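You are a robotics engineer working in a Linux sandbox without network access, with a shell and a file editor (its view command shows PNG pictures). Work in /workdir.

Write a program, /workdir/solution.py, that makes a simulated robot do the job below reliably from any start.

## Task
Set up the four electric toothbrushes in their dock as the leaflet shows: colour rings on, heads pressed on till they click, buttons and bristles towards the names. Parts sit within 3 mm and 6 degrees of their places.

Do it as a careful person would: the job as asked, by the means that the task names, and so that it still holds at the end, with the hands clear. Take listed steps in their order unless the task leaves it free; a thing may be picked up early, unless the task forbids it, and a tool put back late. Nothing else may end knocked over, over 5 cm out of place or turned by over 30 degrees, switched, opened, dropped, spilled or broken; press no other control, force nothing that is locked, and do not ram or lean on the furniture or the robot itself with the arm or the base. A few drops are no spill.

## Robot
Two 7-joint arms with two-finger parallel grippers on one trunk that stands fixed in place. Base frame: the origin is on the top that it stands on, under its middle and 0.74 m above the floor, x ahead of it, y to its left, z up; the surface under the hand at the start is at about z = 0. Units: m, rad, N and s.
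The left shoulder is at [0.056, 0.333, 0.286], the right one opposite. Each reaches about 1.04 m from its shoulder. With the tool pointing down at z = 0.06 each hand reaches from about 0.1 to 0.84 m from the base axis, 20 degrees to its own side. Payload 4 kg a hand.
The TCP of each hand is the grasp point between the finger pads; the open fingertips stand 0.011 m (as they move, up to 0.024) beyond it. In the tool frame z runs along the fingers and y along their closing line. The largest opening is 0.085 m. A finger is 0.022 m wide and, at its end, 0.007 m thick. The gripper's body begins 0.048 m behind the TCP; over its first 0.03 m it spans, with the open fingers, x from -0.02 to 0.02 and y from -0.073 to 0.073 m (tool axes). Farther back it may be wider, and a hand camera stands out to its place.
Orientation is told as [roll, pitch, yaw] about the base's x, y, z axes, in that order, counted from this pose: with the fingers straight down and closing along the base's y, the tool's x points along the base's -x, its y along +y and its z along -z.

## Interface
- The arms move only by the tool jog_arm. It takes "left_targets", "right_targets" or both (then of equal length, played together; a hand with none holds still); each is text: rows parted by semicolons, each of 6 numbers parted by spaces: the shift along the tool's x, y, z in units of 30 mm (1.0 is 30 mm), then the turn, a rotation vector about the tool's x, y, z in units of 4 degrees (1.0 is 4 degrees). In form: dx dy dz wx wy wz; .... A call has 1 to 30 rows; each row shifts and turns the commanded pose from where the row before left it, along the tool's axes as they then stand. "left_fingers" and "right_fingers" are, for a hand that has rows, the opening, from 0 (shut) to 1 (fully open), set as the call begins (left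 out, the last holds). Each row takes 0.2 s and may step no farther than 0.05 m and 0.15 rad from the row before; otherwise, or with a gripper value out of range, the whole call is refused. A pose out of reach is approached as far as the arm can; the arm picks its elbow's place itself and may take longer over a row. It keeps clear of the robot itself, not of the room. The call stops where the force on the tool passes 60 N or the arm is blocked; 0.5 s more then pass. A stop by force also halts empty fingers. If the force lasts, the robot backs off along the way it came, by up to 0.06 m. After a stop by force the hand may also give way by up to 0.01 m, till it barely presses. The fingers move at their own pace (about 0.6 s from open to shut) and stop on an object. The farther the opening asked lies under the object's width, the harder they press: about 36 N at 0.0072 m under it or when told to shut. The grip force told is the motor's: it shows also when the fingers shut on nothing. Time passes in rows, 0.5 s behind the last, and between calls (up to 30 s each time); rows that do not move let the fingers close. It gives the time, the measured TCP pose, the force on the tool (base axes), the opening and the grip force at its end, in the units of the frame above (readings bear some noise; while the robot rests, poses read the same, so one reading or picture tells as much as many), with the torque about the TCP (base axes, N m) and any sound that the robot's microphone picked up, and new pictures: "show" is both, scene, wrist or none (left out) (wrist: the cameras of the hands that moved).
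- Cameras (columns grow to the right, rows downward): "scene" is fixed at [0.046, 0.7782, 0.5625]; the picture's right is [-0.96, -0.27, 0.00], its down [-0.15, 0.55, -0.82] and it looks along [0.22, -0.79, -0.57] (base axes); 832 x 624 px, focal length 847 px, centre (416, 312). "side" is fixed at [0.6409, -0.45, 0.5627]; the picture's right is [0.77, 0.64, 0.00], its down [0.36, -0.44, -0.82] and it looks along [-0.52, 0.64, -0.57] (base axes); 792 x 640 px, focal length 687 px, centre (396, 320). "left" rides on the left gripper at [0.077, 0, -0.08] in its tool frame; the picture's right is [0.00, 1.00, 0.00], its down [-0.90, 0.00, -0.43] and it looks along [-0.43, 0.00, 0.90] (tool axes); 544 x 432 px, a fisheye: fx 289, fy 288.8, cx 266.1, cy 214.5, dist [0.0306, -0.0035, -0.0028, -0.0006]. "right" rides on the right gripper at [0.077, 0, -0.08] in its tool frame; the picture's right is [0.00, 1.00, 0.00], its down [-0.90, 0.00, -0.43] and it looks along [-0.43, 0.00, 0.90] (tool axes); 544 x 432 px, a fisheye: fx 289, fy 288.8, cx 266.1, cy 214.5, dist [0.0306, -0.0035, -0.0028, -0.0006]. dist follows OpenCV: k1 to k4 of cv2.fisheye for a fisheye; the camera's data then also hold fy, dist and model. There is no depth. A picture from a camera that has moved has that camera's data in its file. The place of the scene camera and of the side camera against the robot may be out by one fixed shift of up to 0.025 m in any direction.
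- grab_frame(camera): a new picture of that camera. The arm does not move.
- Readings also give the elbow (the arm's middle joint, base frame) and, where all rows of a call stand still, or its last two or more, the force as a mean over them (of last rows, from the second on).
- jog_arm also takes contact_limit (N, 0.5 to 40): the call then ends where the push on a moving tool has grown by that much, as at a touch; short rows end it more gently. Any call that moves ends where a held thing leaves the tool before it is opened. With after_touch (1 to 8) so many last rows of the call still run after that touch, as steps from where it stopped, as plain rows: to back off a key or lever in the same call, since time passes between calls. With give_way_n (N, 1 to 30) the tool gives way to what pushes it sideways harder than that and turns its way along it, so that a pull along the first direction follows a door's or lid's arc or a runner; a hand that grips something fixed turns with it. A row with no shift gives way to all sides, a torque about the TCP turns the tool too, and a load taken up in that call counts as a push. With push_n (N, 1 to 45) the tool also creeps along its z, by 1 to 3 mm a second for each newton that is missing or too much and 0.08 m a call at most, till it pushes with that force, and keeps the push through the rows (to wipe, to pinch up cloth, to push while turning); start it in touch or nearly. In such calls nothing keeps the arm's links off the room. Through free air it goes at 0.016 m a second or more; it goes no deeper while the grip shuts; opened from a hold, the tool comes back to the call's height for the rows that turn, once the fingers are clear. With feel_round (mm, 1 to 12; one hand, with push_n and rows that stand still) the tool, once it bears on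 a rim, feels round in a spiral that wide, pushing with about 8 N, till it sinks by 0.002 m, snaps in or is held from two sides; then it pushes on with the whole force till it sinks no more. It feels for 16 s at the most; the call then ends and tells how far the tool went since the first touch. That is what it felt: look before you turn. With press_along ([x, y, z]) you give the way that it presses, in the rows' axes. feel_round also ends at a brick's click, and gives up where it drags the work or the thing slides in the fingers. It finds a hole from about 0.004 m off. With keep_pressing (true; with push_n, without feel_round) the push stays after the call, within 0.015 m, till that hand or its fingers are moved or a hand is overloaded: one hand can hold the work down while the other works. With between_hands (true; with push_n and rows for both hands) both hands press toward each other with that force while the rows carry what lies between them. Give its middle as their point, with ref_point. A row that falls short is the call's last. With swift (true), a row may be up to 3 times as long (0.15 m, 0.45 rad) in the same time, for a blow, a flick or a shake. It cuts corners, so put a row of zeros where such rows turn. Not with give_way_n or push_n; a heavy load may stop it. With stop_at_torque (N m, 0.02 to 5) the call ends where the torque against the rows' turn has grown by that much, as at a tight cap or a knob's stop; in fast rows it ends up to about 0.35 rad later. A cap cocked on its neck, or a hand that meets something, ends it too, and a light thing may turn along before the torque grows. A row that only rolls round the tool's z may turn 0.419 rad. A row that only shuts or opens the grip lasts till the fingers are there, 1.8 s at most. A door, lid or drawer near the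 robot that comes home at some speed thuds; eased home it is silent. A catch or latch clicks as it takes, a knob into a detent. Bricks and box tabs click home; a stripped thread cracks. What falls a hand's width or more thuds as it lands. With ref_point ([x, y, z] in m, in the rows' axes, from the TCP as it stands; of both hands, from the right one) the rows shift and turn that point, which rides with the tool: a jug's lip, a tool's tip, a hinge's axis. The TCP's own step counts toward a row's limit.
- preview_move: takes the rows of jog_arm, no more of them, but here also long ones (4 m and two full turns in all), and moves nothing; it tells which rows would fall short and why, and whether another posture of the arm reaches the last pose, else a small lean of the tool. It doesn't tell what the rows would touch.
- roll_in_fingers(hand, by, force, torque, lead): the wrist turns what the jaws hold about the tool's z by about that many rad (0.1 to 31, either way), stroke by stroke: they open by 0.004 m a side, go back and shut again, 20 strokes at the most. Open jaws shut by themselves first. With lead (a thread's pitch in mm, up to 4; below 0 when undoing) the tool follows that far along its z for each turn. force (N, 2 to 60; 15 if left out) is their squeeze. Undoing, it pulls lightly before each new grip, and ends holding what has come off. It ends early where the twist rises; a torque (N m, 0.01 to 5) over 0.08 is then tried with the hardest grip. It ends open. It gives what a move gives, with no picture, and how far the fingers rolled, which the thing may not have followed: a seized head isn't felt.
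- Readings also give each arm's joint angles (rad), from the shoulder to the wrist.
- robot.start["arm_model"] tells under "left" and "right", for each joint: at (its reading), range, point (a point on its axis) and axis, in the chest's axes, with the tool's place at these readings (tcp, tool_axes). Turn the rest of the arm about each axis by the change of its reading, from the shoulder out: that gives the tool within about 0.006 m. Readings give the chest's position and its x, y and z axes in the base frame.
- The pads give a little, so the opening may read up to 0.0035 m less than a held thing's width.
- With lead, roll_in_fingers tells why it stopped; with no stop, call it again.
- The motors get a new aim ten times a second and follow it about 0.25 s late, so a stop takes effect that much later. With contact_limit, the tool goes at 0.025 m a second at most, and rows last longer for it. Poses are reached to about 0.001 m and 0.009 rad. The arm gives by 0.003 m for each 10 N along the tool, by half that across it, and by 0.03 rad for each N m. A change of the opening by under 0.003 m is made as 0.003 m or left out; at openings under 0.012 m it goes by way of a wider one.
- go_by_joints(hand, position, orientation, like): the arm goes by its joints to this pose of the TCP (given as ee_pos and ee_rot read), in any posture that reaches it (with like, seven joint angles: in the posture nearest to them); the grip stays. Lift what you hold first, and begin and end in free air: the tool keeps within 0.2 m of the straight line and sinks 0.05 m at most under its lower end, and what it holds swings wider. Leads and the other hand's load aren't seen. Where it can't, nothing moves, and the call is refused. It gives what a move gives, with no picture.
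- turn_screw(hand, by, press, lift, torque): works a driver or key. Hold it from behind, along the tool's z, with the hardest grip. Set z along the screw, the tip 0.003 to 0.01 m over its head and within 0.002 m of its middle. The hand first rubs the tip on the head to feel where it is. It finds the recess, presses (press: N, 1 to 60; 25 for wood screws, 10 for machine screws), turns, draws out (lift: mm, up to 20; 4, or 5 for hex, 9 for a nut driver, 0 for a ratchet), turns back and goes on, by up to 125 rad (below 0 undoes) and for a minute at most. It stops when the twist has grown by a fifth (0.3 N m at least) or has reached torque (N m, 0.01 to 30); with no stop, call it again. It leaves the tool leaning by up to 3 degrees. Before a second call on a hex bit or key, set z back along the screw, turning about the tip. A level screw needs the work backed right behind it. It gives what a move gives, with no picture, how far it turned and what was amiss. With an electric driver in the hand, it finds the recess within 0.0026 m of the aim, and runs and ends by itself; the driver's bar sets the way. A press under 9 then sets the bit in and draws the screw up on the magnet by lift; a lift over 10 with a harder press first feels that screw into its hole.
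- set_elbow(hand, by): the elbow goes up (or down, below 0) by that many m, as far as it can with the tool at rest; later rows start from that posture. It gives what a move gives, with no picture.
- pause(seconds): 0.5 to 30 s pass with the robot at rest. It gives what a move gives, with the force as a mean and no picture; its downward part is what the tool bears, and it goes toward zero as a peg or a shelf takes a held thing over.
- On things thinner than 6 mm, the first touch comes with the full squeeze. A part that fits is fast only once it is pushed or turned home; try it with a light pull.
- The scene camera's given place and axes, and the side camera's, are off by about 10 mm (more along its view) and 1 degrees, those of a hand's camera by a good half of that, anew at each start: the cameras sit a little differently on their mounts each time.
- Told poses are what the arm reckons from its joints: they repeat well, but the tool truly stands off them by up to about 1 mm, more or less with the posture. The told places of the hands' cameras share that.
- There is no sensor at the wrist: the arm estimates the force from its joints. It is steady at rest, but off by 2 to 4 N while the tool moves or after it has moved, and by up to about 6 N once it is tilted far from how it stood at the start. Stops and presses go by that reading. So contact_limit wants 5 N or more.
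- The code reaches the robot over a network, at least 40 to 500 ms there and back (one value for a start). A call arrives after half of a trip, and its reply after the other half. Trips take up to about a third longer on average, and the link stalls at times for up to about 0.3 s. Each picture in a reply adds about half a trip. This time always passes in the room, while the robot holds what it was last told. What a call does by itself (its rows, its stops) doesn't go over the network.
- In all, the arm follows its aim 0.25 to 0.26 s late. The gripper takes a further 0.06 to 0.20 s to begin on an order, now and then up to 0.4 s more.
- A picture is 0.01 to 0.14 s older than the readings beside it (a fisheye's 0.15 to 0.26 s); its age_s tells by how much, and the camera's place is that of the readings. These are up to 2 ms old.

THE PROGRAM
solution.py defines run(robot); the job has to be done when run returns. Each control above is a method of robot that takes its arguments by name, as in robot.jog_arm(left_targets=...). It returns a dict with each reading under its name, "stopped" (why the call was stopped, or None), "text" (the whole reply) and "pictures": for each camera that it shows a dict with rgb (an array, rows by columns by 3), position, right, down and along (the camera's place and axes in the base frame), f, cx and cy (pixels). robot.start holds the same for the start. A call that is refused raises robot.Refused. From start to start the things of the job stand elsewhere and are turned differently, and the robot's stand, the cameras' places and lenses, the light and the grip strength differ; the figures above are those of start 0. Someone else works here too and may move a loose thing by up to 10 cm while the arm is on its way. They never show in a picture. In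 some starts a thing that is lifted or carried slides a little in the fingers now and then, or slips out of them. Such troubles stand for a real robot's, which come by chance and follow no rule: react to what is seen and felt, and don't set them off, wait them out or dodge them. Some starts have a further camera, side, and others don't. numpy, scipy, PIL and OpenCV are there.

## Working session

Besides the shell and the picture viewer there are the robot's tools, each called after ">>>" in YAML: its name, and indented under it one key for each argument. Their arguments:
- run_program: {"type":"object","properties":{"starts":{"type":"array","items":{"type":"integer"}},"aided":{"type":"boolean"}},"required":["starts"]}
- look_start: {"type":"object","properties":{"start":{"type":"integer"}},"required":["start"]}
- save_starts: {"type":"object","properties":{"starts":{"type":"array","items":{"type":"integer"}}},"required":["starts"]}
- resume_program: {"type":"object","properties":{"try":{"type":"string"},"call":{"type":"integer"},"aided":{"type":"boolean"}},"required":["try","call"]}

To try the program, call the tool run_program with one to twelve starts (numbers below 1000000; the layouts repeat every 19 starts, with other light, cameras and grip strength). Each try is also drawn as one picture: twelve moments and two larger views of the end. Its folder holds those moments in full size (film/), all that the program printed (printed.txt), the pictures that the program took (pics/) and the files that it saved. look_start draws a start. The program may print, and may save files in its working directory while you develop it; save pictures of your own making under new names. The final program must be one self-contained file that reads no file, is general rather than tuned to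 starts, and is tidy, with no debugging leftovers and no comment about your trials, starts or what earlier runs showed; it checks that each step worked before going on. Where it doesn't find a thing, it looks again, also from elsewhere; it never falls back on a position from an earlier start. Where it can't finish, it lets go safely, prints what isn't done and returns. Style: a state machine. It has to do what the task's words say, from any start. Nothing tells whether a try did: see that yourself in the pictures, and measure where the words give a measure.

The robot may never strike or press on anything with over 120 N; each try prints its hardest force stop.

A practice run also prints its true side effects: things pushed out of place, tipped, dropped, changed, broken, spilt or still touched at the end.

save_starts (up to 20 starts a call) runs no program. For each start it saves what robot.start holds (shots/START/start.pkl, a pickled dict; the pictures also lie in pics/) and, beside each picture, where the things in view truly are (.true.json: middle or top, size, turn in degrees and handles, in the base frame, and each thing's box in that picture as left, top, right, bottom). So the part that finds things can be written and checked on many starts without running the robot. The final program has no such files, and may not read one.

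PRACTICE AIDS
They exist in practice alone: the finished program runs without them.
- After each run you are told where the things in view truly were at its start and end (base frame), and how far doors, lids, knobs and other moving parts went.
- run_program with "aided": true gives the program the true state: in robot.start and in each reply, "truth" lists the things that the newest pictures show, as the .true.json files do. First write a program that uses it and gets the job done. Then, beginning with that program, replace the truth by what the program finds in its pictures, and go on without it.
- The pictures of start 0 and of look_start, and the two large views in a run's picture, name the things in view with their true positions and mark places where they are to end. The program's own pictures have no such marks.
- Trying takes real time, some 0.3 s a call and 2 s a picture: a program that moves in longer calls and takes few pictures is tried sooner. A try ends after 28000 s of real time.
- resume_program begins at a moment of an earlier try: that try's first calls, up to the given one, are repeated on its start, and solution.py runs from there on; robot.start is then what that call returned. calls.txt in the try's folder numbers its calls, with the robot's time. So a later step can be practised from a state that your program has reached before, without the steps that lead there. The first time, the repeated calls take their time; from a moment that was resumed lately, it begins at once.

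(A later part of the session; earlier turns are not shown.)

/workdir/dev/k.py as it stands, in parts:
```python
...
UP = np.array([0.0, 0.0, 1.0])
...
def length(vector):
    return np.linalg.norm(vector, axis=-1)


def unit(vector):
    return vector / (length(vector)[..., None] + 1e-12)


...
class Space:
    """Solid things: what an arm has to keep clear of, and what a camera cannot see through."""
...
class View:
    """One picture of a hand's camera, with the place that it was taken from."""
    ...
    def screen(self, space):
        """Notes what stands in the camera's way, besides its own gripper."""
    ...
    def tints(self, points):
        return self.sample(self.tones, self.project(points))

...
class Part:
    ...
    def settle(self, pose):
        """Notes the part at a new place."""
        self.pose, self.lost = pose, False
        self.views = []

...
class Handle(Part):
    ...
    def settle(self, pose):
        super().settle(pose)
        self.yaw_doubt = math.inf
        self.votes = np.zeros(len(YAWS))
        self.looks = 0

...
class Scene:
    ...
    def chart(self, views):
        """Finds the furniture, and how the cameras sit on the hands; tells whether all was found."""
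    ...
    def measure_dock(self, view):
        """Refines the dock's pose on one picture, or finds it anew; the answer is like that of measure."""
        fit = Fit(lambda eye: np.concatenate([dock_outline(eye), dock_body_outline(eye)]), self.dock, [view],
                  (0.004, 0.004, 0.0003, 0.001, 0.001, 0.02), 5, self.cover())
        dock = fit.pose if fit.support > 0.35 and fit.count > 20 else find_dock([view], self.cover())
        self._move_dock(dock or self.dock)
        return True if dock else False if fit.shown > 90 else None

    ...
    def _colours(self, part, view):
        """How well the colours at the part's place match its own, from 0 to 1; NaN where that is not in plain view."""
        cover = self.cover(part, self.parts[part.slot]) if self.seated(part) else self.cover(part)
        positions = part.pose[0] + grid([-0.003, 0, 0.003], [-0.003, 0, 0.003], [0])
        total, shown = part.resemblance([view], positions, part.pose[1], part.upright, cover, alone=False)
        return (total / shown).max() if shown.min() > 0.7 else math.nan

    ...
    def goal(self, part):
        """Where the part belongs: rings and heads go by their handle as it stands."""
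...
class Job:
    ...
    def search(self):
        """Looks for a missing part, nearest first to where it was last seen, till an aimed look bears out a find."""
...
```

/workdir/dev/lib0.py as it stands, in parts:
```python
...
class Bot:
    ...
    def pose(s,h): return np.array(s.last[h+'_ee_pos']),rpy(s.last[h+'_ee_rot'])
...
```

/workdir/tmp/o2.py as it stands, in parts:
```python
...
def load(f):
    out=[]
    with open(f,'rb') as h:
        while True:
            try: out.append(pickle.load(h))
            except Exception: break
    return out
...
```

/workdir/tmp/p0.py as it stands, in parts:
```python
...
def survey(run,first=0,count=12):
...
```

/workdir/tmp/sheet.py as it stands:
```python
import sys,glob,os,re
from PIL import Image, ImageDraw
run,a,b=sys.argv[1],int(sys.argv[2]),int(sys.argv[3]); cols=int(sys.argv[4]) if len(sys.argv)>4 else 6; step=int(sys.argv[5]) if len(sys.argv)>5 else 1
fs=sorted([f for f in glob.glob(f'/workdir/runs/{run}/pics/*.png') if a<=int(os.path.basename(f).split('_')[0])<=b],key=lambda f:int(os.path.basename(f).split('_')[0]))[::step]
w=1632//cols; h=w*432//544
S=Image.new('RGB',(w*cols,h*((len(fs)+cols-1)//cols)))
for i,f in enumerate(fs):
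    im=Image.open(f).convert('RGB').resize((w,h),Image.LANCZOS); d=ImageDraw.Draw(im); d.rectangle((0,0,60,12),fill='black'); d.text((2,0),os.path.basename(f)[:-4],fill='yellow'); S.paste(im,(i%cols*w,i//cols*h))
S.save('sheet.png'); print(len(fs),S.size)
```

View /workdir/tmp/sheet.png

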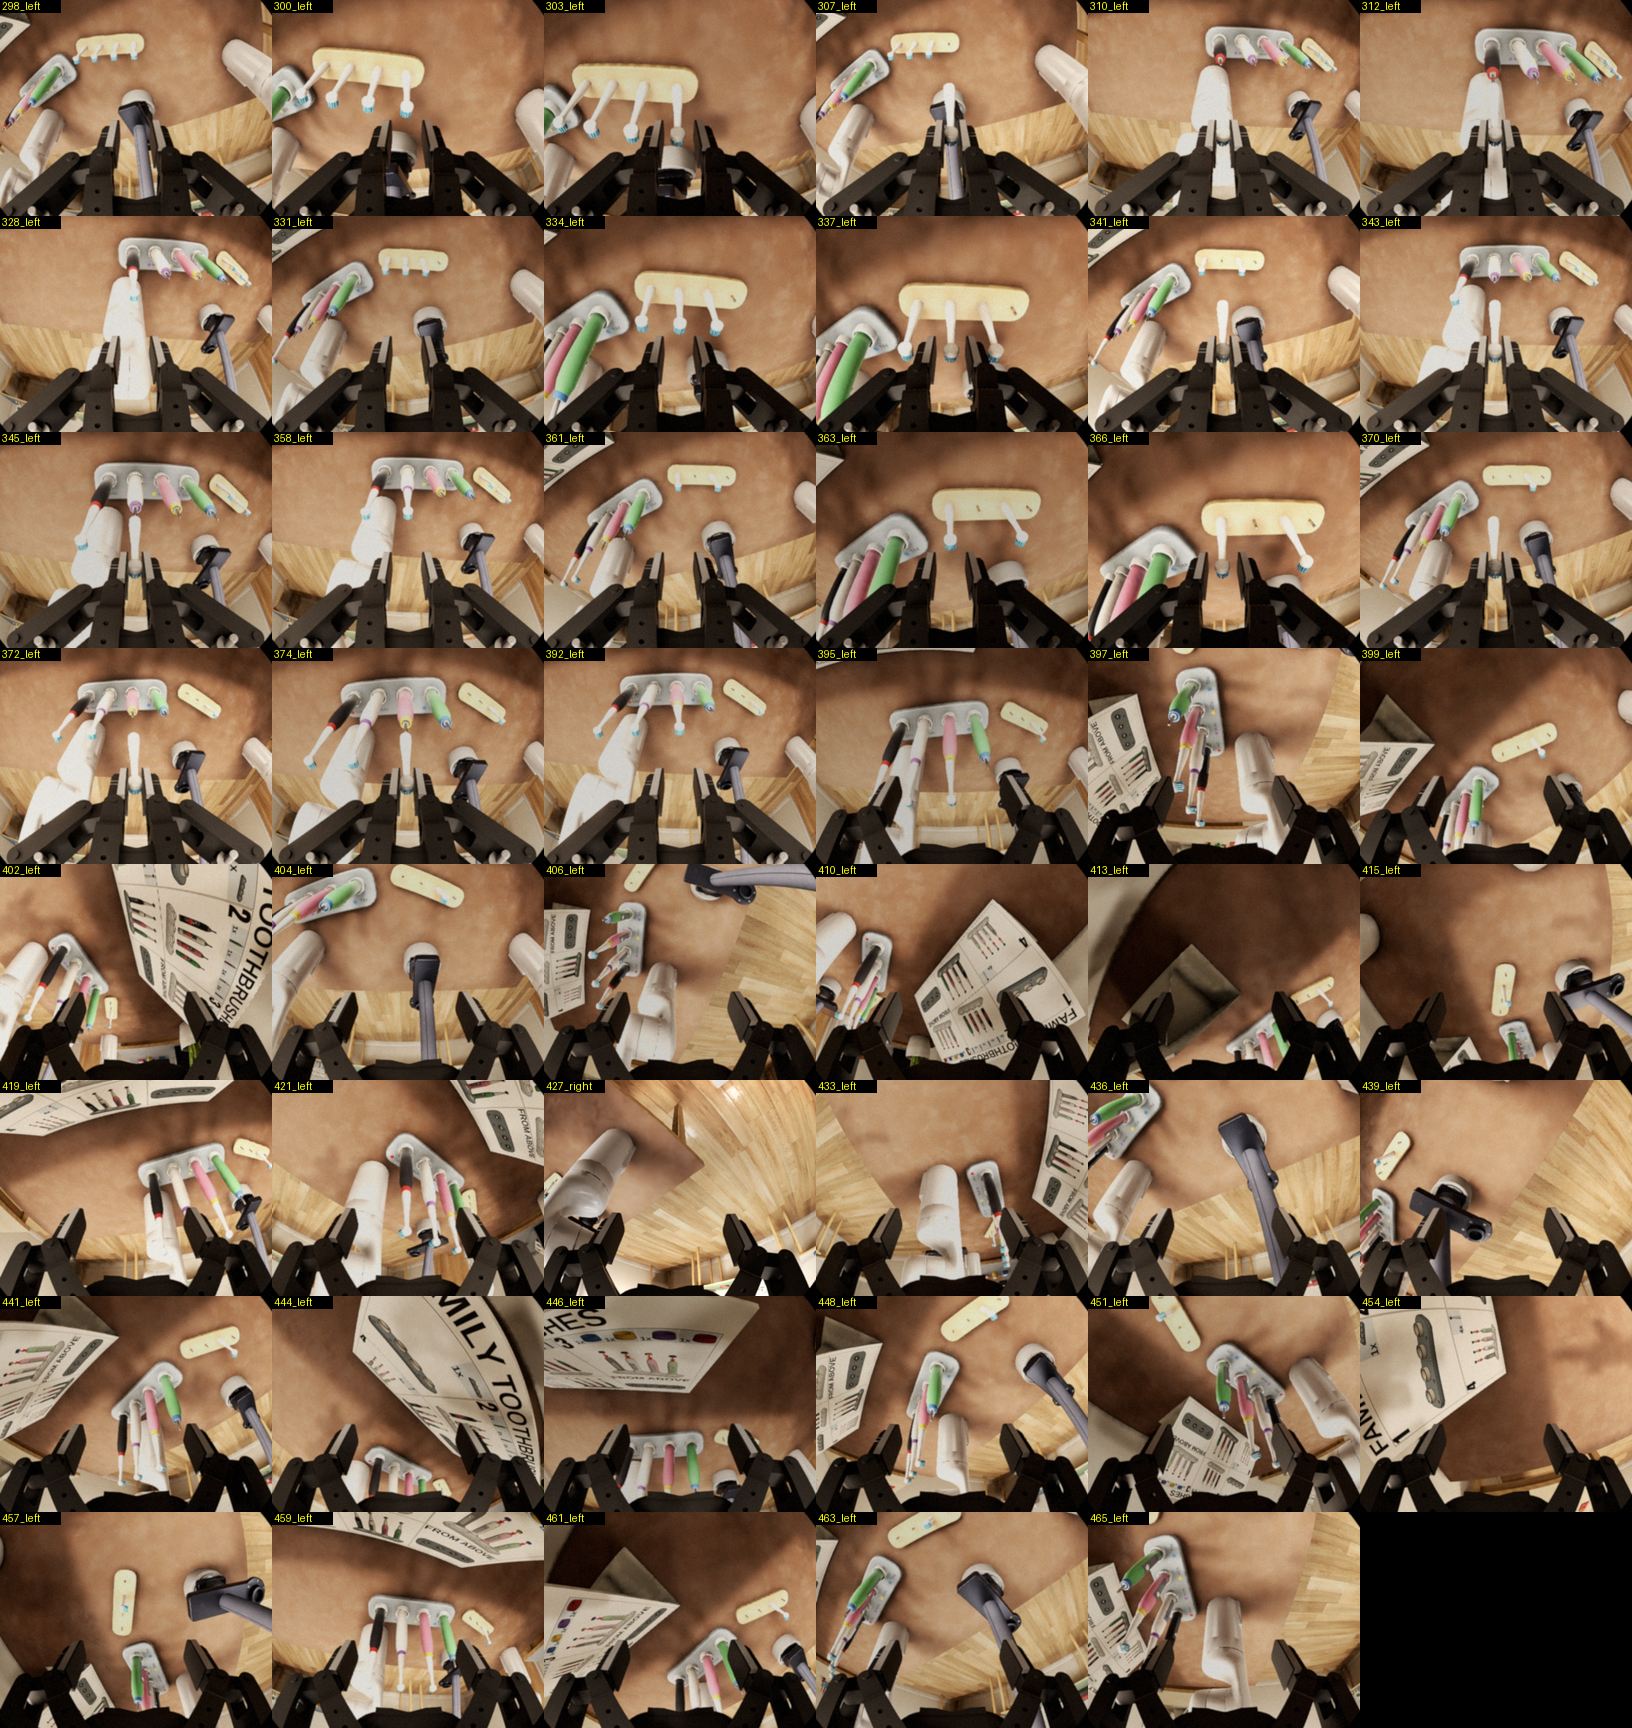

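```bash
cd /workdir/tmp; python sheet.py 053_start1088 595 790 7; cat ../src/d_view.py
```

```text
67 (1631, 1850)


# ---------------------------------------------------------------- pictures

# Each colour as its hue, the leeway in hue (both in degrees), and its ranges of saturation and lightness.
COLOURS = {
    "table": (-38, 15, 0.19, 0.65, -1.4, 1.0),
    "white": (0, 999, -1, 0.19, 0.10, 9),
    "black": (0, 999, -1, 0.24, -9, -0.1),
    "pink": (20, 18, 0.16, 9, -0.6, 9),
    "green": (-138, 28, 0.22, 9, -1.0, 9),
    "red": (-10, 14, 0.48, 9, -1.4, 0.7),
    "purple": (50, 20, 0.24, 9, -1.0, 0.9),
    "yellow": (-77, 17, 0.36, 9, -0.9, 1.0),
    "blue": (120, 26, 0.16, 9, -1.0, 0.75),
    "bristle": (162, 26, 0.12, 9, -0.9, 9),
}
# Weights under which the change in tint from a handle's body to its grey panel sums to more than 1.
PANEL_STEPS = {"black": (0, 0, 2.4), "white": (0, 0, -5.9), "pink": (-7.8, -2.9, 0), "green": (5.3, 4.8, 0)}
TABLE_TINT = np.array([0.27, -0.21, 0.0])


def ramp(value, width):
    return np.clip(0.5 + value / width, 0, 1)


def likeness(tints, colour):
    """How well each tint matches the colour, from 0 to 1."""
    hue, leeway, palest, fullest, darkest, lightest = COLOURS[colour]
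    red, blue, light = np.moveaxis(tints, -1, 0)
    saturation = np.hypot(red, blue)
    off = np.abs(np.degrees(wrap(np.arctan2(blue, red) - math.radians(hue))))
    return (ramp(leeway - off, 8) * ramp(saturation - palest, 0.08) * ramp(fullest - saturation, 0.08)
            * ramp(light - darkest, 0.3) * ramp(lightest - light, 0.3))


class View:
    """One picture of a hand's camera, with the place that it was taken from."""

    def __init__(self, picture, hand):
        self.hand = hand
        self.rgb = np.asarray(picture["rgb"])
        self.opening = hand.opening
        self.focal = np.array([picture["f"], picture.get("fy", picture["f"])])
        self.centre = np.array([picture["cx"], picture["cy"]])
        self.bend = np.append(np.asarray(picture["dist"], float)[::-1], 1.0)
        axes = turn(turn_of(np.array([picture["right"], picture["down"], picture["along"]]).T @ CAMERA_AXES.T))
        self.tool = picture["position"] - axes @ CAMERA_PLACE, axes
        self.size = np.array(self.rgb.shape[1::-1])
        self.light = cv2.GaussianBlur((self.rgb / np.float32(255)) ** 2.2, (0, 0), 0.7)
        self.gripper = Space()
        for middle, half in hand_boxes(hand.opening):
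            self.gripper.add_box(self.tool[0] + axes @ middle, axes, half)
        self.lattice = grid(np.arange(0.0, self.size[1], 4), np.arange(0.0, self.size[0], 4))[:, ::-1]
        self.screens = self.depth = self.tones = None

    @property
    def place(self):
        shift, spin = self.hand.mount
        return self.tool[0] + self.tool[1] @ (OPEN_TIP + shift + spin @ (CAMERA_PLACE - OPEN_TIP))

    @property
    def axes(self):
        return self.tool[1] @ self.hand.mount[1] @ CAMERA_AXES

    def project(self, points):
        local = (points - self.place) @ self.axes
        aside = length(local[..., :2]) + 1e-12
        angle = np.minimum(np.arctan2(aside, local[..., 2]), 1.6)
        bent = angle * np.polyval(self.bend, angle ** 2)
        return self.centre + self.focal * local[..., :2] * (bent / aside)[..., None]

    def rays(self, pixels):
        flat = (pixels - self.centre) / self.focal
        angle = bent = length(flat) + 1e-12
        for _ in range(5):
            angle = bent / np.polyval(self.bend, angle ** 2)
        local = np.concatenate([flat * (np.sin(angle) / bent)[..., None], np.cos(angle)[..., None]], -1)
        return local @ self.axes.T

    def shows(self, pixels, margin):
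        within = (pixels > margin).all(-1) & (pixels < self.size - 1 - margin).all(-1)
        return within & (length((pixels - self.centre) / self.focal) < 1.08)

    def on_level(self, pixels, height):
        """Where the pixels' rays meet the level plane at that height."""
        rays = self.rays(pixels)
        return self.place + rays * ((height - self.place[2]) / np.minimum(rays[..., 2:], -0.02))

    @staticmethod
    def sample(image, pixels):
        """The image's values at the pixels, zero outside of it."""
        flat = pixels.reshape(-1, 2).astype(np.float32)
        padded = np.concatenate([flat, np.zeros((1024 - len(flat) % 1024, 2), np.float32)]).reshape(-1, 1024, 2)
        values = cv2.remap(image, padded, None, cv2.INTER_LINEAR).reshape((-1,) + image.shape[2:])
        return values[:len(flat)].reshape(pixels.shape[:-1] + image.shape[2:])

    def screen(self, space):
        """Notes what stands in the camera's way, besides its own gripper."""
        depth = Space(space, self.gripper).depth(self.place, self.rays(self.lattice))
        depth = np.where(self.shows(self.lattice, -1), np.minimum(depth, 3.0), 0).astype(np.float32)
        self.depth = cv2.erode(depth.reshape(math.ceil(self.size[1] / 4), -1), np.ones((3, 3)))
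        self.screens = space
        if self.tones is None:
            self.tones = self._tones()

    def past(self, space):
        """The same picture, with more things in the camera's way."""
        view = copy.copy(self)
        view.screen(Space(self.screens, space))
        return view

    def _tones(self):
        """Red and blue against green, and lightness, with the table as the reference for the light's cast and strength.

        Highlights are bleached, and have less of the cast.
        """
        logs = np.log(cv2.GaussianBlur(self.rgb.astype(np.float32), (0, 0), 0.7) + 8)
        tint = np.dstack([logs[..., 0] - logs[..., 1], logs[..., 2] - logs[..., 1], logs.mean(-1)])
        spots = self.on_level(self.lattice, 0.0)
        values = tint[::4, ::4].reshape(-1, 3)[self.sees(spots) & (length(spots - WORKPLACE) < 0.45)]
        brown = values[(values[:, 0] > 0.17) & (values[:, 1] < -0.1) & (np.abs(values[:, :2].sum(1)) < 0.22)]
        if len(brown) > 300:
            self.hand.table_tint = np.median(brown, 0)
        unbleached = np.where([True, True, False], np.clip(2 * (5.55 - tint[..., 2:]), 0, 1), 1)
        return (tint - unbleached * (self.hand.table_tint - TABLE_TINT)).astype(np.float32)

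    def sees(self, points):
        return self.sample(self.depth, self.project(points) / 4) > length(points - self.place)

    def tints(self, points):
        return self.sample(self.tones, self.project(points))

    def bleached(self, points):
        """Whether glare leaves no colour at each point."""
        return self.sample(self.light, self.project(points)).min(-1) > 0.85
```

View /workdir/tmp/sheet.png

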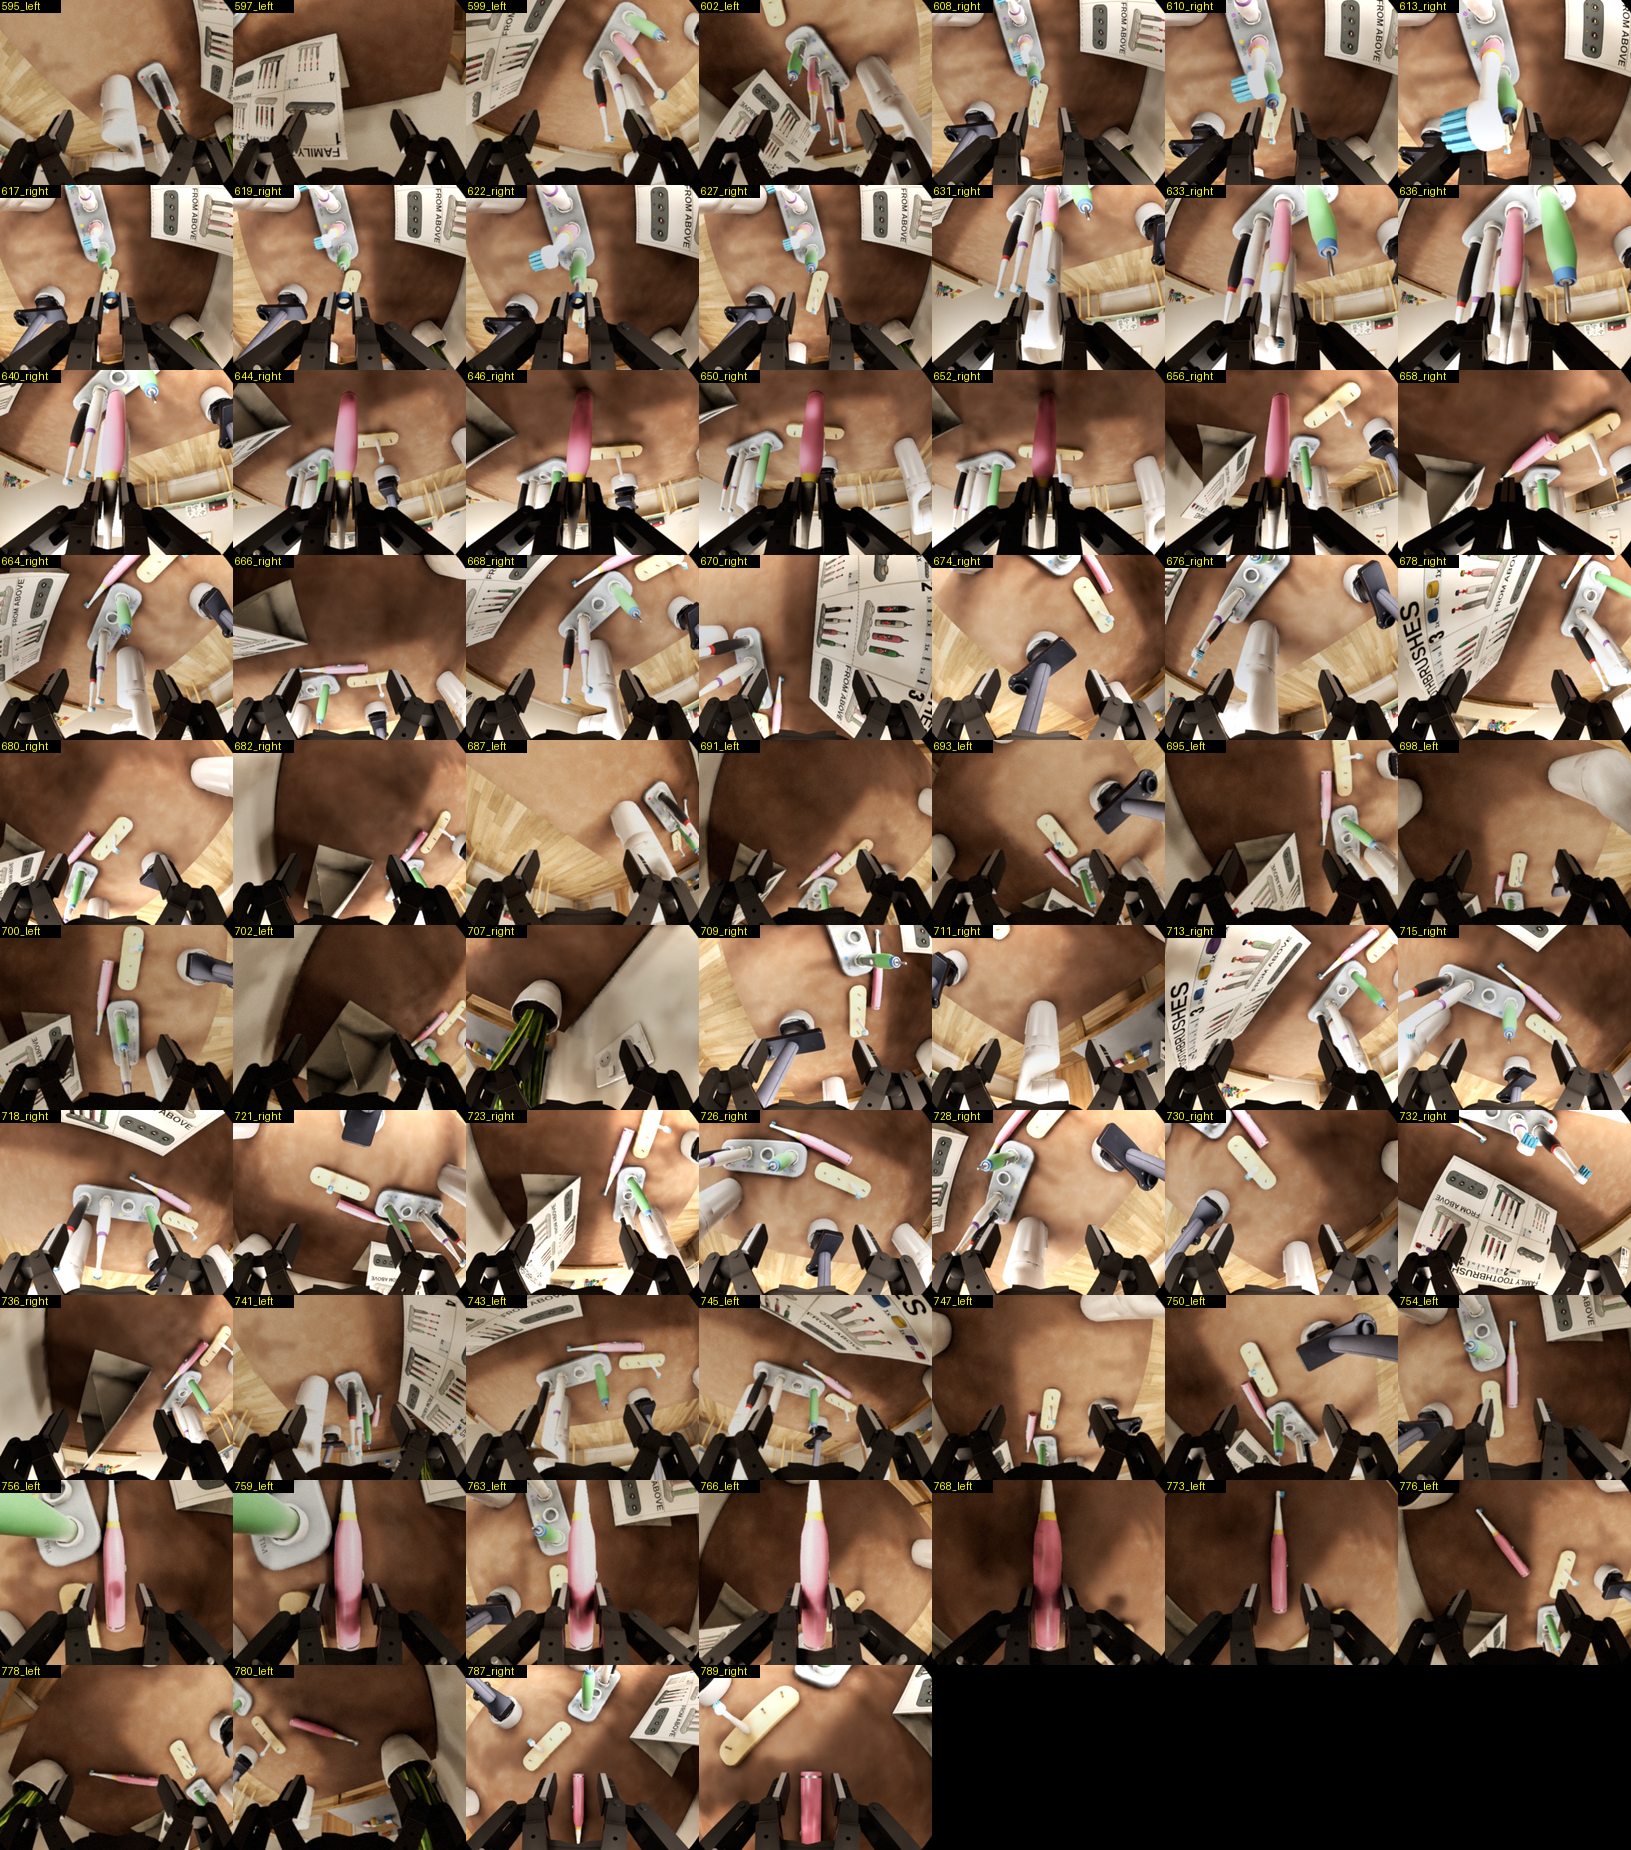

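```bash
cd /workdir/tmp; python sheet.py 053_start1088 890 1090 8
```

```text
64 (1632, 1296)
```

View /workdir/tmp/sheet.png

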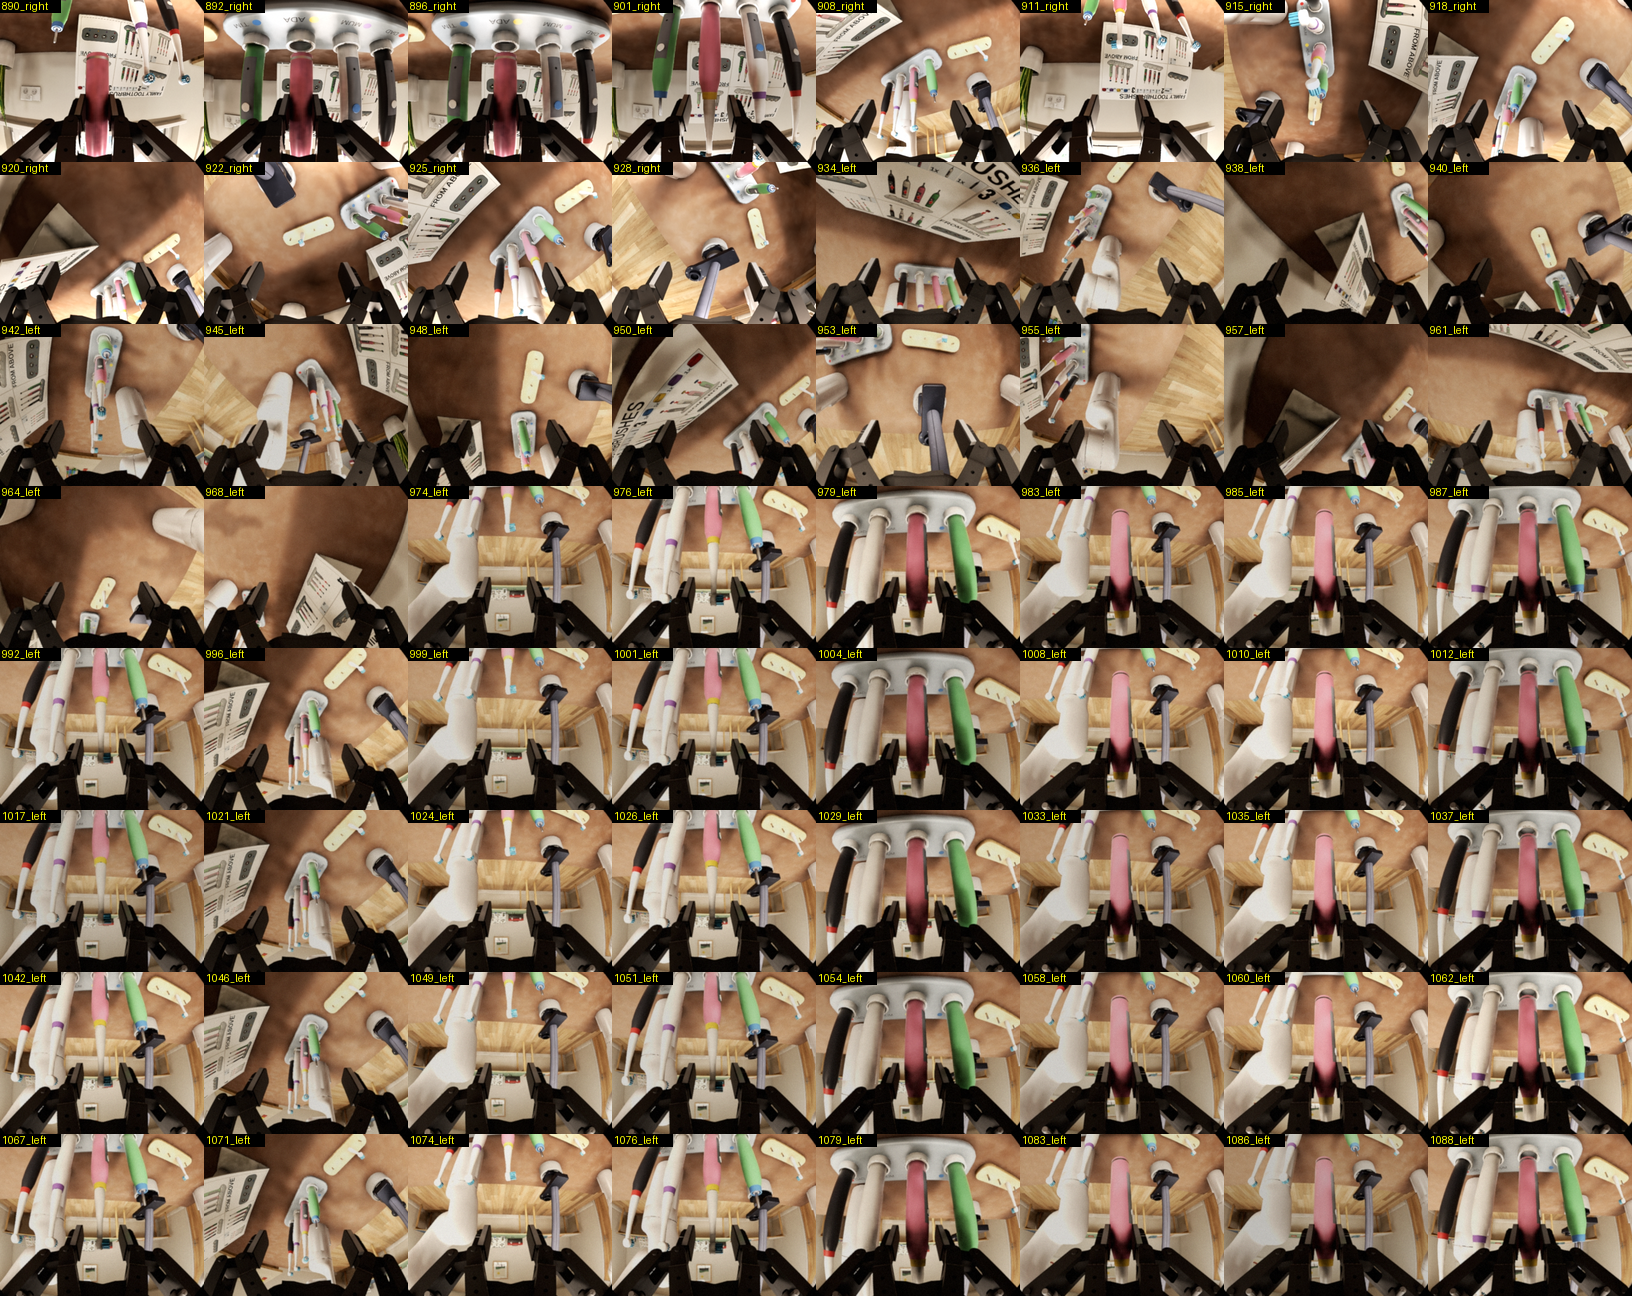

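```bash
cd /workdir; cmp solution.py dev/solution_047.py && echo same; cat src/*.py > dev/k.py; cat tmp/p7.py | head -40; cat tmp/ed.py; cat runs/053_start1040/printed.txt; ls runs/053_start1088/film; sed -n 1,115p src/f_find.py
```

```text
same
from p0 import *
from multiprocessing import Pool
from lay import truth
def true_parts(run):
    T=truth(int(run.split('start')[1])%19); T=[t for n,t in T.items() if n!='heads']; out={}
    for i,(h,r) in enumerate(b[:2] for b in BRUSHES):
        for j,nm in((i,h+' toothbrush handle'),(4+i,r+' brush ring')):
            t=[t for t in T if t['name']==nm]
            if t: out[j]=np.array([*t[0]['centre'][:2],0.0])
    return out
def one(run):
    sc,V=survey(run)
    if not sc.chart(V): return run,None
    out={}
    for j,pos in true_parts(run).items():
        p=sc.parts[j]; p.settle((pos,np.eye(3)))
    for j,pos in true_parts(run).items():
        p=sc.parts[j]; f=sc.fit(p,V,0.004); col,tab=p.probes; tab=tab[tab[:,4]>0.9]; rows=[]; cov=Space(sc.cover(p),sc.slabs(0.001))
        for v in V:
            pts=f.pose[0]+tab[:,:3]
            if v.sees(pts).all() and not cov.hides(v.place,pts).any(): rows.append((length(v.place-pos),v.tints(pts)))
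        out[j]=(length(f.pose[0]-pos),f.support,rows)
    return run,out
if __name__=='__main__':
    runs=[os.path.basename(d) for d in sorted(glob.glob('/workdir/runs/0*')) if os.path.basename(d)[:3] in('030','033','034','040','045')]
    print(len(true_parts(runs[0])))
    with Pool(os.cpu_count()) as P: D=P.map(one,runs,1)
    pickle.dump(D,open('p7.pkl','wb'))
def edit(p,*pairs):
    p='/workdir/'+p; s=open(p).read()
    for a,b in zip(pairs[::2],pairs[1::2]):
        assert s.count(a)==1,(p,a,s.count(a)); s=s.replace(a,b)
    open(p,'w').write(s)
def between(p,a,b,new):
    p='/workdir/'+p; s=open(p).read(); i=s.index(a); j=s.index(b,i) if b else len(s); open(p,'w').write(s[:i]+new+s[j:])
Trouble in GRASP: something is not where it was
Trouble in TAMP: the head of the green brush was not felt
All four toothbrushes are set up.
00_0s.png
01_61s.png
02_209s.png
03_329s.png
04_514s.png
05_1035s.png
06_1297s.png
07_1800s.png
08_2221s.png
09_2761s.png
10_3848s.png
11_4231s.png


# ---------------------------------------------------------------- finding things

CELL = 0.005
CELLS = grid(np.arange(-60, 200) * CELL, np.arange(-200, 200) * CELL, [0.0]).reshape(260, 400, 3)
FLAT = (0.01, 0.01, 0.0003, 0.002, 0.002, 0.1)


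def cell_of(points):
    """The row and column of the cell under each point."""
    index = np.rint((points[..., :2] - CELLS[0, 0, :2]) / CELL).astype(int)
    return tuple(np.moveaxis(np.clip(index, 0, np.array(CELLS.shape[:2]) - 1), -1, 0))


def top_view(views, colour, height):
    """For each cell, the share of the pictures that show that colour there, and how many show it at all."""
    points = CELLS + height * UP
    total, count = np.zeros((2,) + CELLS.shape[:2], np.float32)
    for view in views:
        seen = view.sees(points)
        total[seen] += likeness(view.tints(points[seen]), colour)
        count += seen
    return (total + 0.02) / (count + 0.1), count


def match(zones, span, count):
    """The poses on the table at which each zone (image, x from, x to, y from, y to) lies best on its image."""
    half = int(max(max(map(abs, bounds)) for _, *bounds in zones) * 1.2 / CELL) + 2
    offsets = grid(*[np.arange(-half, half + 1) * CELL] * 2, [0.0]).reshape(2 * half + 1, -1, 3)
    best, yaws = np.zeros((2,) + CELLS.shape[:2])
    for yaw in np.arange(0, span, math.radians(5)):
        x, y, _ = np.moveaxis(offsets @ about_z(yaw), -1, 0)
        score = 1.0
        for image, left, right, near, far in zones:
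            kernel = ((x >= left) & (x <= right) & (y >= near) & (y <= far)).astype(np.float32)
            score = score * cv2.filter2D(image, -1, kernel / kernel.sum(), borderType=cv2.BORDER_CONSTANT)
        yaws[score > best] = yaw
        best = np.maximum(best, score)
    poses, least = [], max(0.01, 0.2 * best.max())
    while len(poses) < count and best.max() > least:
        cell = np.unravel_index(best.argmax(), best.shape)
        poses.append((CELLS[cell], about_z(yaws[cell])))
        best[length(CELLS - CELLS[cell]) < 0.06] = 0
    return poses


def best_fit(outline, poses, views, reach, cover, least):
    """The pose of a thing on the table that the edges bear out best, if they do so well enough."""
    fits = [Fit(outline, pose, views, FLAT, reach, cover) for pose in poses]
    fits = [fit for fit in fits if fit.support > least and fit.count > 30]
    return max(fits, key=lambda fit: fit.support).pose if fits else None


def find_slabs(views, half, height):
    """Where there may be a flat block with table round it; poses are known but for a half turn."""
    table, count = top_view(views, "table", height)
    inside = np.where(count > 0, 1 - table, table)
    around = (0.25 + 0.75 * table) * (1 - 0.6 * inside)
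    x, y = half
    return match([(inside, 0.012 - x, 0, 0.007 - y, y - 0.007), (inside, 0, x - 0.012, 0.007 - y, y - 0.007),
                  (around, -x, x, y + 0.006, y + 0.02), (around, -x, x, -y - 0.02, -y - 0.006),
                  (around, x + 0.005, x + 0.02, -y, y), (around, -x - 0.02, -x - 0.005, -y, y)], math.pi, 4)


def find_dock(views, cover, calibrating=False):
    """Where glare washes out most of the sockets' edges, those that are left have to fit one way round only."""
    for pose in find_slabs(views, DOCK_HALF, DOCK_TOP):
        if calibrating:
            pose = calibrate(views, dock_body_outline, pose, 14)
        else:
            pose = Fit(dock_body_outline, pose, views, FLAT, 10, cover).pose
        fits = [Fit(dock_outline, (pose[0], pose[1] @ about_z(spin)), views, FLAT, 3, cover) for spin in (0, math.pi)]
        wrong, right = sorted(fits, key=lambda fit: fit.support)
        if right.support > np.clip(2.3 * wrong.support, 0.2 if calibrating else 0.3, 0.4) and right.count > 30:
            return calibrate(views, dock_outline, right.pose, 3) if calibrating else right.pose
    return None


def find_holder(views, cover, dock):
    poses = [pose for pose in find_slabs(views, HOLDER_HALF, HOLDER_TOP)
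             if (np.abs(compose(undo(dock), pose)[0][:2]) > DOCK_HALF).any()]
    return best_fit(holder_outline, poses, views, 6, cover, 0.35)


def find_leaflet(views, cover):
    paper, table = top_view(views, "white", 0.0)[0], 0.1 + 0.9 * top_view(views, "table", 0.0)[0]
    x = LEAFLET_HALF
    zones = [(paper, 0.01 - x, -x / 2, 0.006, 0.06), (paper, x / 2, x - 0.01, 0.006, 0.06),
             (table, -x, 0, -0.02, -0.005), (table, 0, x, -0.02, -0.005),
             (table, x + 0.01, x + 0.04, -0.02, 0.02), (table, -x - 0.04, -x - 0.01, -0.02, 0.02)]
    return best_fit(leaflet_outline, match(zones, 2 * math.pi, 1), views, 12, cover, 0.3)


def find_wall(table, leaflet):
    """The table's straight edge behind the leaflet: the way towards it, and its distance from the origin."""
    ways = apply(about_z(np.radians(np.arange(-30.0, 31))), leaflet[1][:, 1])
    reach = CELLS[table][::3] @ ways.T
    far = np.percentile(reach, 99.8, axis=0)
    best = (reach > far - 0.04).sum(0).argmax()
    return ways[best], far[best]


def disc(radius):
    return cv2.getStructuringElement(cv2.MORPH_ELLIPSE, (2 * round(radius / CELL) + 1,) * 2)


def largest_patch(mask):
    labels, _ = ndimage.label(cv2.morphologyEx(mask.astype(np.uint8), cv2.MORPH_OPEN, disc(0.01)))
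    return labels == 1 + np.bincount(labels.ravel(), minlength=2)[1:].argmax()


def hull_of(mask):
    corners = cv2.convexHull(cv2.findNonZero(mask.astype(np.uint8)))
    return cv2.fillConvexPoly(np.zeros(mask.shape, np.uint8), corners, 1) > 0
```

```bash
cd /workdir/tmp; export OPENBLAS_NUM_THREADS=1; cat > r1.py <<'E'
from p0 import *
def charted(run):
    for first in (0,12,24):
        sc,V=survey(run,first)
        if sc.chart(V): return sc
def late(sc,run,a,b,opening=0.02):
    H={h.side:h for h in sc.hands}
    fs=sorted([f for f in glob.glob(f'/workdir/runs/{run}/pics/*.json') if re.search(r'/\d+_(left|right).json',f)],key=lambda f:int(os.path.basename(f).split('_')[0]))
    fs=fs[a:] if a<0 else [f for f in fs if a<=int(os.path.basename(f).split('_')[0])<=b]
    for f in fs:
        h=H[f.split('_')[-1][:-5]]; h.opening=opening
        v=View(dict(json.load(open(f)),rgb=np.array(Image.open(f[:-4]+'png').convert('RGB'))),h); v.file=f[:-4]+'png'
        v.arms=Space(); v.screen(Space(sc.screens)); yield v
if __name__=='__main__':
    run=sys.argv[1]; sc=charted(run)
    for p in sc.parts[:8]: p.settle(sc.goal(p))
    for v in late(sc,run,int(sys.argv[2]),int(sys.argv[3])):
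        sc.measure_dock(v) if length(v.place-sc.dock[0])<0.35 else 0
        s=''
        for p in sc.parts[4:8]:
            c=sc._colours(p,v); 
            near=p.pose[0]+0.004*UP+0.0084*unit((v.place-p.pose[0])*(1,1,0)); t=v.tints(near[None])[0]
            s+=f' | {c:4.2f} d{length(v.place-p.pose[0]):.2f} h{np.degrees(np.arctan2(t[1],t[0])):4.0f} s{np.hypot(*t[:2]):.2f} l{t[2]:5.2f}'
        print(os.path.basename(v.file)[:5],s)
E
python r1.py 053_start1088 298 420
```

```text
298_l  | 0.33 d0.47 h  -2 s0.79 l-0.43 | 0.75 d0.42 h  51 s0.60 l-0.23 | 0.44 d0.37 h -82 s0.84 l 0.05 | 0.77 d0.32 h 146 s0.61 l-0.17
300_l  |  nan d0.41 h   0 s0.00 l 0.00 |  nan d0.36 h   0 s0.00 l 0.00 |  nan d0.30 h   0 s0.00 l 0.00 |  nan d0.24 h   0 s0.00 l 0.00
303_l  |  nan d0.42 h   0 s0.00 l 0.00 |  nan d0.36 h   0 s0.00 l 0.00 |  nan d0.30 h   0 s0.00 l 0.00 |  nan d0.24 h   0 s0.00 l 0.00
307_l  |  nan d0.47 h   0 s0.00 l 0.00 | 0.75 d0.42 h  49 s0.63 l-0.35 | 0.54 d0.36 h -82 s0.87 l 0.00 | 0.81 d0.32 h 148 s0.57 l-0.12
310_l  | 0.87 d0.27 h  -5 s0.76 l-0.02 | 0.88 d0.28 h  55 s0.39 l 0.38 | 0.28 d0.30 h -87 s0.51 l 0.39 | 0.72 d0.33 h 144 s0.46 l 0.24
312_l  | 0.87 d0.21 h  -7 s0.82 l-0.05 | 1.00 d0.22 h  56 s0.46 l 0.37 | 0.37 d0.25 h -91 s0.59 l 0.35 | 0.69 d0.28 h 142 s0.48 l 0.27
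328_l  | 0.44 d0.27 h  -4 s0.69 l-0.02 | 0.97 d0.27 h  54 s0.37 l 0.36 | 0.43 d0.29 h -88 s0.49 l 0.38 | 0.60 d0.32 h 143 s0.43 l 0.24
331_l  | 0.45 d0.41 h  -5 s1.18 l-0.56 | 0.75 d0.36 h  53 s0.65 l-0.13 | 0.48 d0.31 h -86 s0.80 l 0.19 | 0.97 d0.27 h 147 s0.50 l 0.15
334_l  |  nan d0.36 h   0 s0.00 l 0.00 |  nan d0.30 h   0 s0.00 l 0.00 |  nan d0.24 h   0 s0.00 l 0.00 |  nan d0.19 h 146 s0.58 l 0.23
337_l  |  nan d0.36 h   0 s0.00 l 0.00 |  nan d0.30 h   0 s0.00 l 0.00 |  nan d0.24 h   0 s0.00 l 0.00 |  nan d0.19 h -10 s0.10 l-1.10
341_l  | 0.37 d0.41 h  -4 s1.12 l-0.56 | 0.75 d0.36 h  52 s0.67 l-0.17 | 0.49 d0.32 h -85 s0.81 l 0.14 | 0.88 d0.27 h 146 s0.56 l 0.07
343_l  | 0.40 d0.28 h  -2 s0.74 l-0.02 | 0.79 d0.28 h  57 s0.34 l 0.42 | 0.24 d0.28 h -91 s0.36 l 0.49 | 0.59 d0.30 h 147 s0.38 l 0.37
345_l  | 0.50 d0.22 h  -6 s0.92 l-0.10 | 0.99 d0.22 h  57 s0.40 l 0.44 | 0.44 d0.22 h -95 s0.39 l 0.49 | 0.92 d0.25 h 144 s0.45 l 0.36
358_l  | 0.39 d0.27 h  -1 s0.62 l 0.09 | 0.45 d0.27 h  56 s0.30 l 0.43 | 0.39 d0.28 h -91 s0.39 l 0.46 | 0.73 d0.30 h 146 s0.40 l 0.34
361_l  | 0.42 d0.39 h  -3 s1.19 l-0.59 | 0.61 d0.34 h  54 s0.68 l-0.11 | 0.36 d0.29 h -86 s0.74 l 0.21 | 0.85 d0.26 h 146 s0.50 l 0.19
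363_l  |  nan d0.34 h  -2 s1.09 l-0.33 |  nan d0.28 h  57 s0.67 l 0.06 |  nan d0.22 h   1 s0.15 l-1.03 |  nan d0.17 h -13 s0.16 l-1.85
366_l  |  nan d0.34 h  -3 s1.11 l-0.30 |  nan d0.28 h   1 s0.11 l-0.95 |  nan d0.22 h   0 s0.00 l 0.00 |  nan d0.17 h   0 s0.00 l 0.00
370_l  | 0.37 d0.39 h  -3 s1.20 l-0.57 | 0.75 d0.34 h  54 s0.62 l-0.09 | 0.50 d0.30 h -86 s0.70 l 0.25 | 0.71 d0.26 h 151 s0.43 l 0.23
372_l  | 0.50 d0.30 h  -3 s1.02 l-0.28 | 0.35 d0.28 h  59 s0.34 l 0.44 | 0.02 d0.28 h -91 s0.24 l 0.60 | 0.44 d0.28 h 156 s0.29 l 0.54
374_l  | 0.62 d0.25 h  -6 s1.09 l-0.28 | 0.60 d0.22 h  60 s0.46 l 0.33 | 0.37 d0.21 h -96 s0.25 l 0.55 | 0.83 d0.22 h 149 s0.34 l 0.49
392_l  | 0.50 d0.29 h  -4 s1.03 l-0.26 | 0.37 d0.27 h  60 s0.35 l 0.38 | 0.07 d0.27 h -92 s0.20 l 0.57 | 0.52 d0.28 h 151 s0.30 l 0.50
395_l  | 0.50 d0.28 h  -4 s0.97 l 0.09 | 0.45 d0.26 h  64 s0.52 l 0.56 | 0.18 d0.24 h-103 s0.37 l 0.77 | 0.70 d0.25 h 148 s0.47 l 0.72
397_l  |  nan d0.32 h -13 s1.44 l-1.07 |  nan d0.27 h  47 s0.65 l-0.49 | 0.55 d0.23 h -78 s1.07 l-0.23 | 0.75 d0.20 h 143 s0.44 l-0.57
399_l  |  nan d0.43 h  28 s0.04 l-0.36 |  nan d0.38 h  64 s0.54 l 0.49 |  nan d0.33 h -91 s0.63 l 0.74 |  nan d0.29 h 150 s0.53 l 0.72
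402_l  | 0.50 d0.33 h  -4 s0.90 l 0.26 |  nan d0.35 h  64 s0.48 l 0.72 |  nan d0.39 h -56 s0.07 l-0.96 |  nan d0.43 h 149 s0.36 l 0.83
404_l  |  nan d0.33 h   0 s0.00 l 0.00 |  nan d0.29 h  49 s0.69 l-0.36 | 0.46 d0.24 h -81 s0.98 l-0.06 | 0.71 d0.21 h 164 s0.40 l 0.05
406_l  | 0.50 d0.40 h  -9 s1.25 l-1.03 | 0.38 d0.37 h  49 s0.38 l-0.12 | 0.33 d0.35 h -70 s0.59 l 0.08 | 0.46 d0.34 h 148 s0.37 l-0.26
410_l  | 0.37 d0.33 h  -7 s0.94 l 0.03 | 0.62 d0.38 h  66 s0.46 l 0.55 | 0.25 d0.43 h -92 s0.52 l 0.58 |  nan d0.49 h 143 s0.45 l 0.45
413_l  |  nan d0.50 h   0 s0.00 l 0.00 |  nan d0.47 h 117 s0.10 l-1.57 |  nan d0.44 h -24 s0.11 l-1.16 |  nan d0.41 h  67 s0.11 l-1.66
415_l  |  nan d0.58 h   0 s0.00 l 0.00 |  nan d0.52 h   0 s0.00 l 0.00 |  nan d0.47 h  -4 s0.23 l-1.82 |  nan d0.41 h -34 s0.22 l-1.76
419_l  |  nan d0.31 h  -5 s1.04 l 0.03 | 0.48 d0.30 h  62 s0.54 l 0.43 | 0.42 d0.31 h -93 s0.62 l 0.72 | 0.51 d0.33 h 151 s0.36 l 0.78
```

```bash
cd /workdir/tmp; ls ../runs/053_start1040/pics/*.png | sed 's/.*\///' | sort -n | tr '\n' ' ' | tail -c 1500; echo; wc -l ../runs/053_start*/calls.txt; cat ../runs/053_start1063/printed.txt
```

```text
ght.png 478_right.png 481_right.png 486_right.png 489_right.png 491_right.png 496_right.png 499_right.png 501_right.png 503_right.png 508_right.png 510_right.png 513_right.png 517_right.png 523_right.png 525_right.png 530_right.png 533_right.png 536_right.png 538_right.png 542_right.png 544_right.png 547_right.png 551_right.png 554_right.png 556_right.png 561_right.png 564_right.png 567_right.png 569_right.png 572_right.png 576_right.png 578_right.png 580_right.png 584_right.png 602_right.png 604_right.png 613_right.png 616_right.png 619_right.png 621_right.png 623_right.png 625_right.png 627_right.png 630_right.png 632_right.png 634_right.png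 638_right.png 641_right.png 645_right.png 646_right.png 647_right.png 649_right.png 650_right.png 651_right.png 657_left.png 658_left.png 659_left.png 661_left.png 662_left.png 663_left.png 669_right.png 672_right.png 675_right.png 677_right.png 680_right.png 684_right.png 686_right.png 688_right.png 692_right.png 696_right.png 701_right.png 704_right.png 707_right.png 709_right.png 712_right.png 716_right.png 718_right.png 720_right.png 726_right.png 729_right.png 733_right.png 735_right.png 738_right.png 742_right.png 744_right.png 746_right.png 751_right.png 754_right.png 758_right.png 760_right.png 763_right.png 768_right.png 777_right.png 779_right.png 784_right.png 789_right.png 791_right.png 793_right.png 797_right.png 800_right.png 802_right.png 805_right.png 809_right.png 811_right.png 813_right.png 829_right.png 832_right.png 
   453 ../runs/053_start1014/calls.txt
   396 ../runs/053_start1018/calls.txt
   772 ../runs/053_start1040/calls.txt
   382 ../runs/053_start1057/calls.txt
   383 ../runs/053_start1063/calls.txt
  1242 ../runs/053_start1088/calls.txt
   352 ../runs/053_start1089/calls.txt
   343 ../runs/053_start1091/calls.txt
   349 ../runs/053_start1092/calls.txt
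   449 ../runs/053_start1095/calls.txt
   385 ../runs/053_start1101/calls.txt
   725 ../runs/053_start1106/calls.txt
  6231 total
Trouble in GRASP: stopped in row 6 (right hand): the held thing left the tool; the commanded pose is now the measured one
All four toothbrushes are set up.
```

```bash
cd /workdir/tmp; python sheet.py 053_start1040 500 832 10
```

```text
100 (1630, 1290)
```

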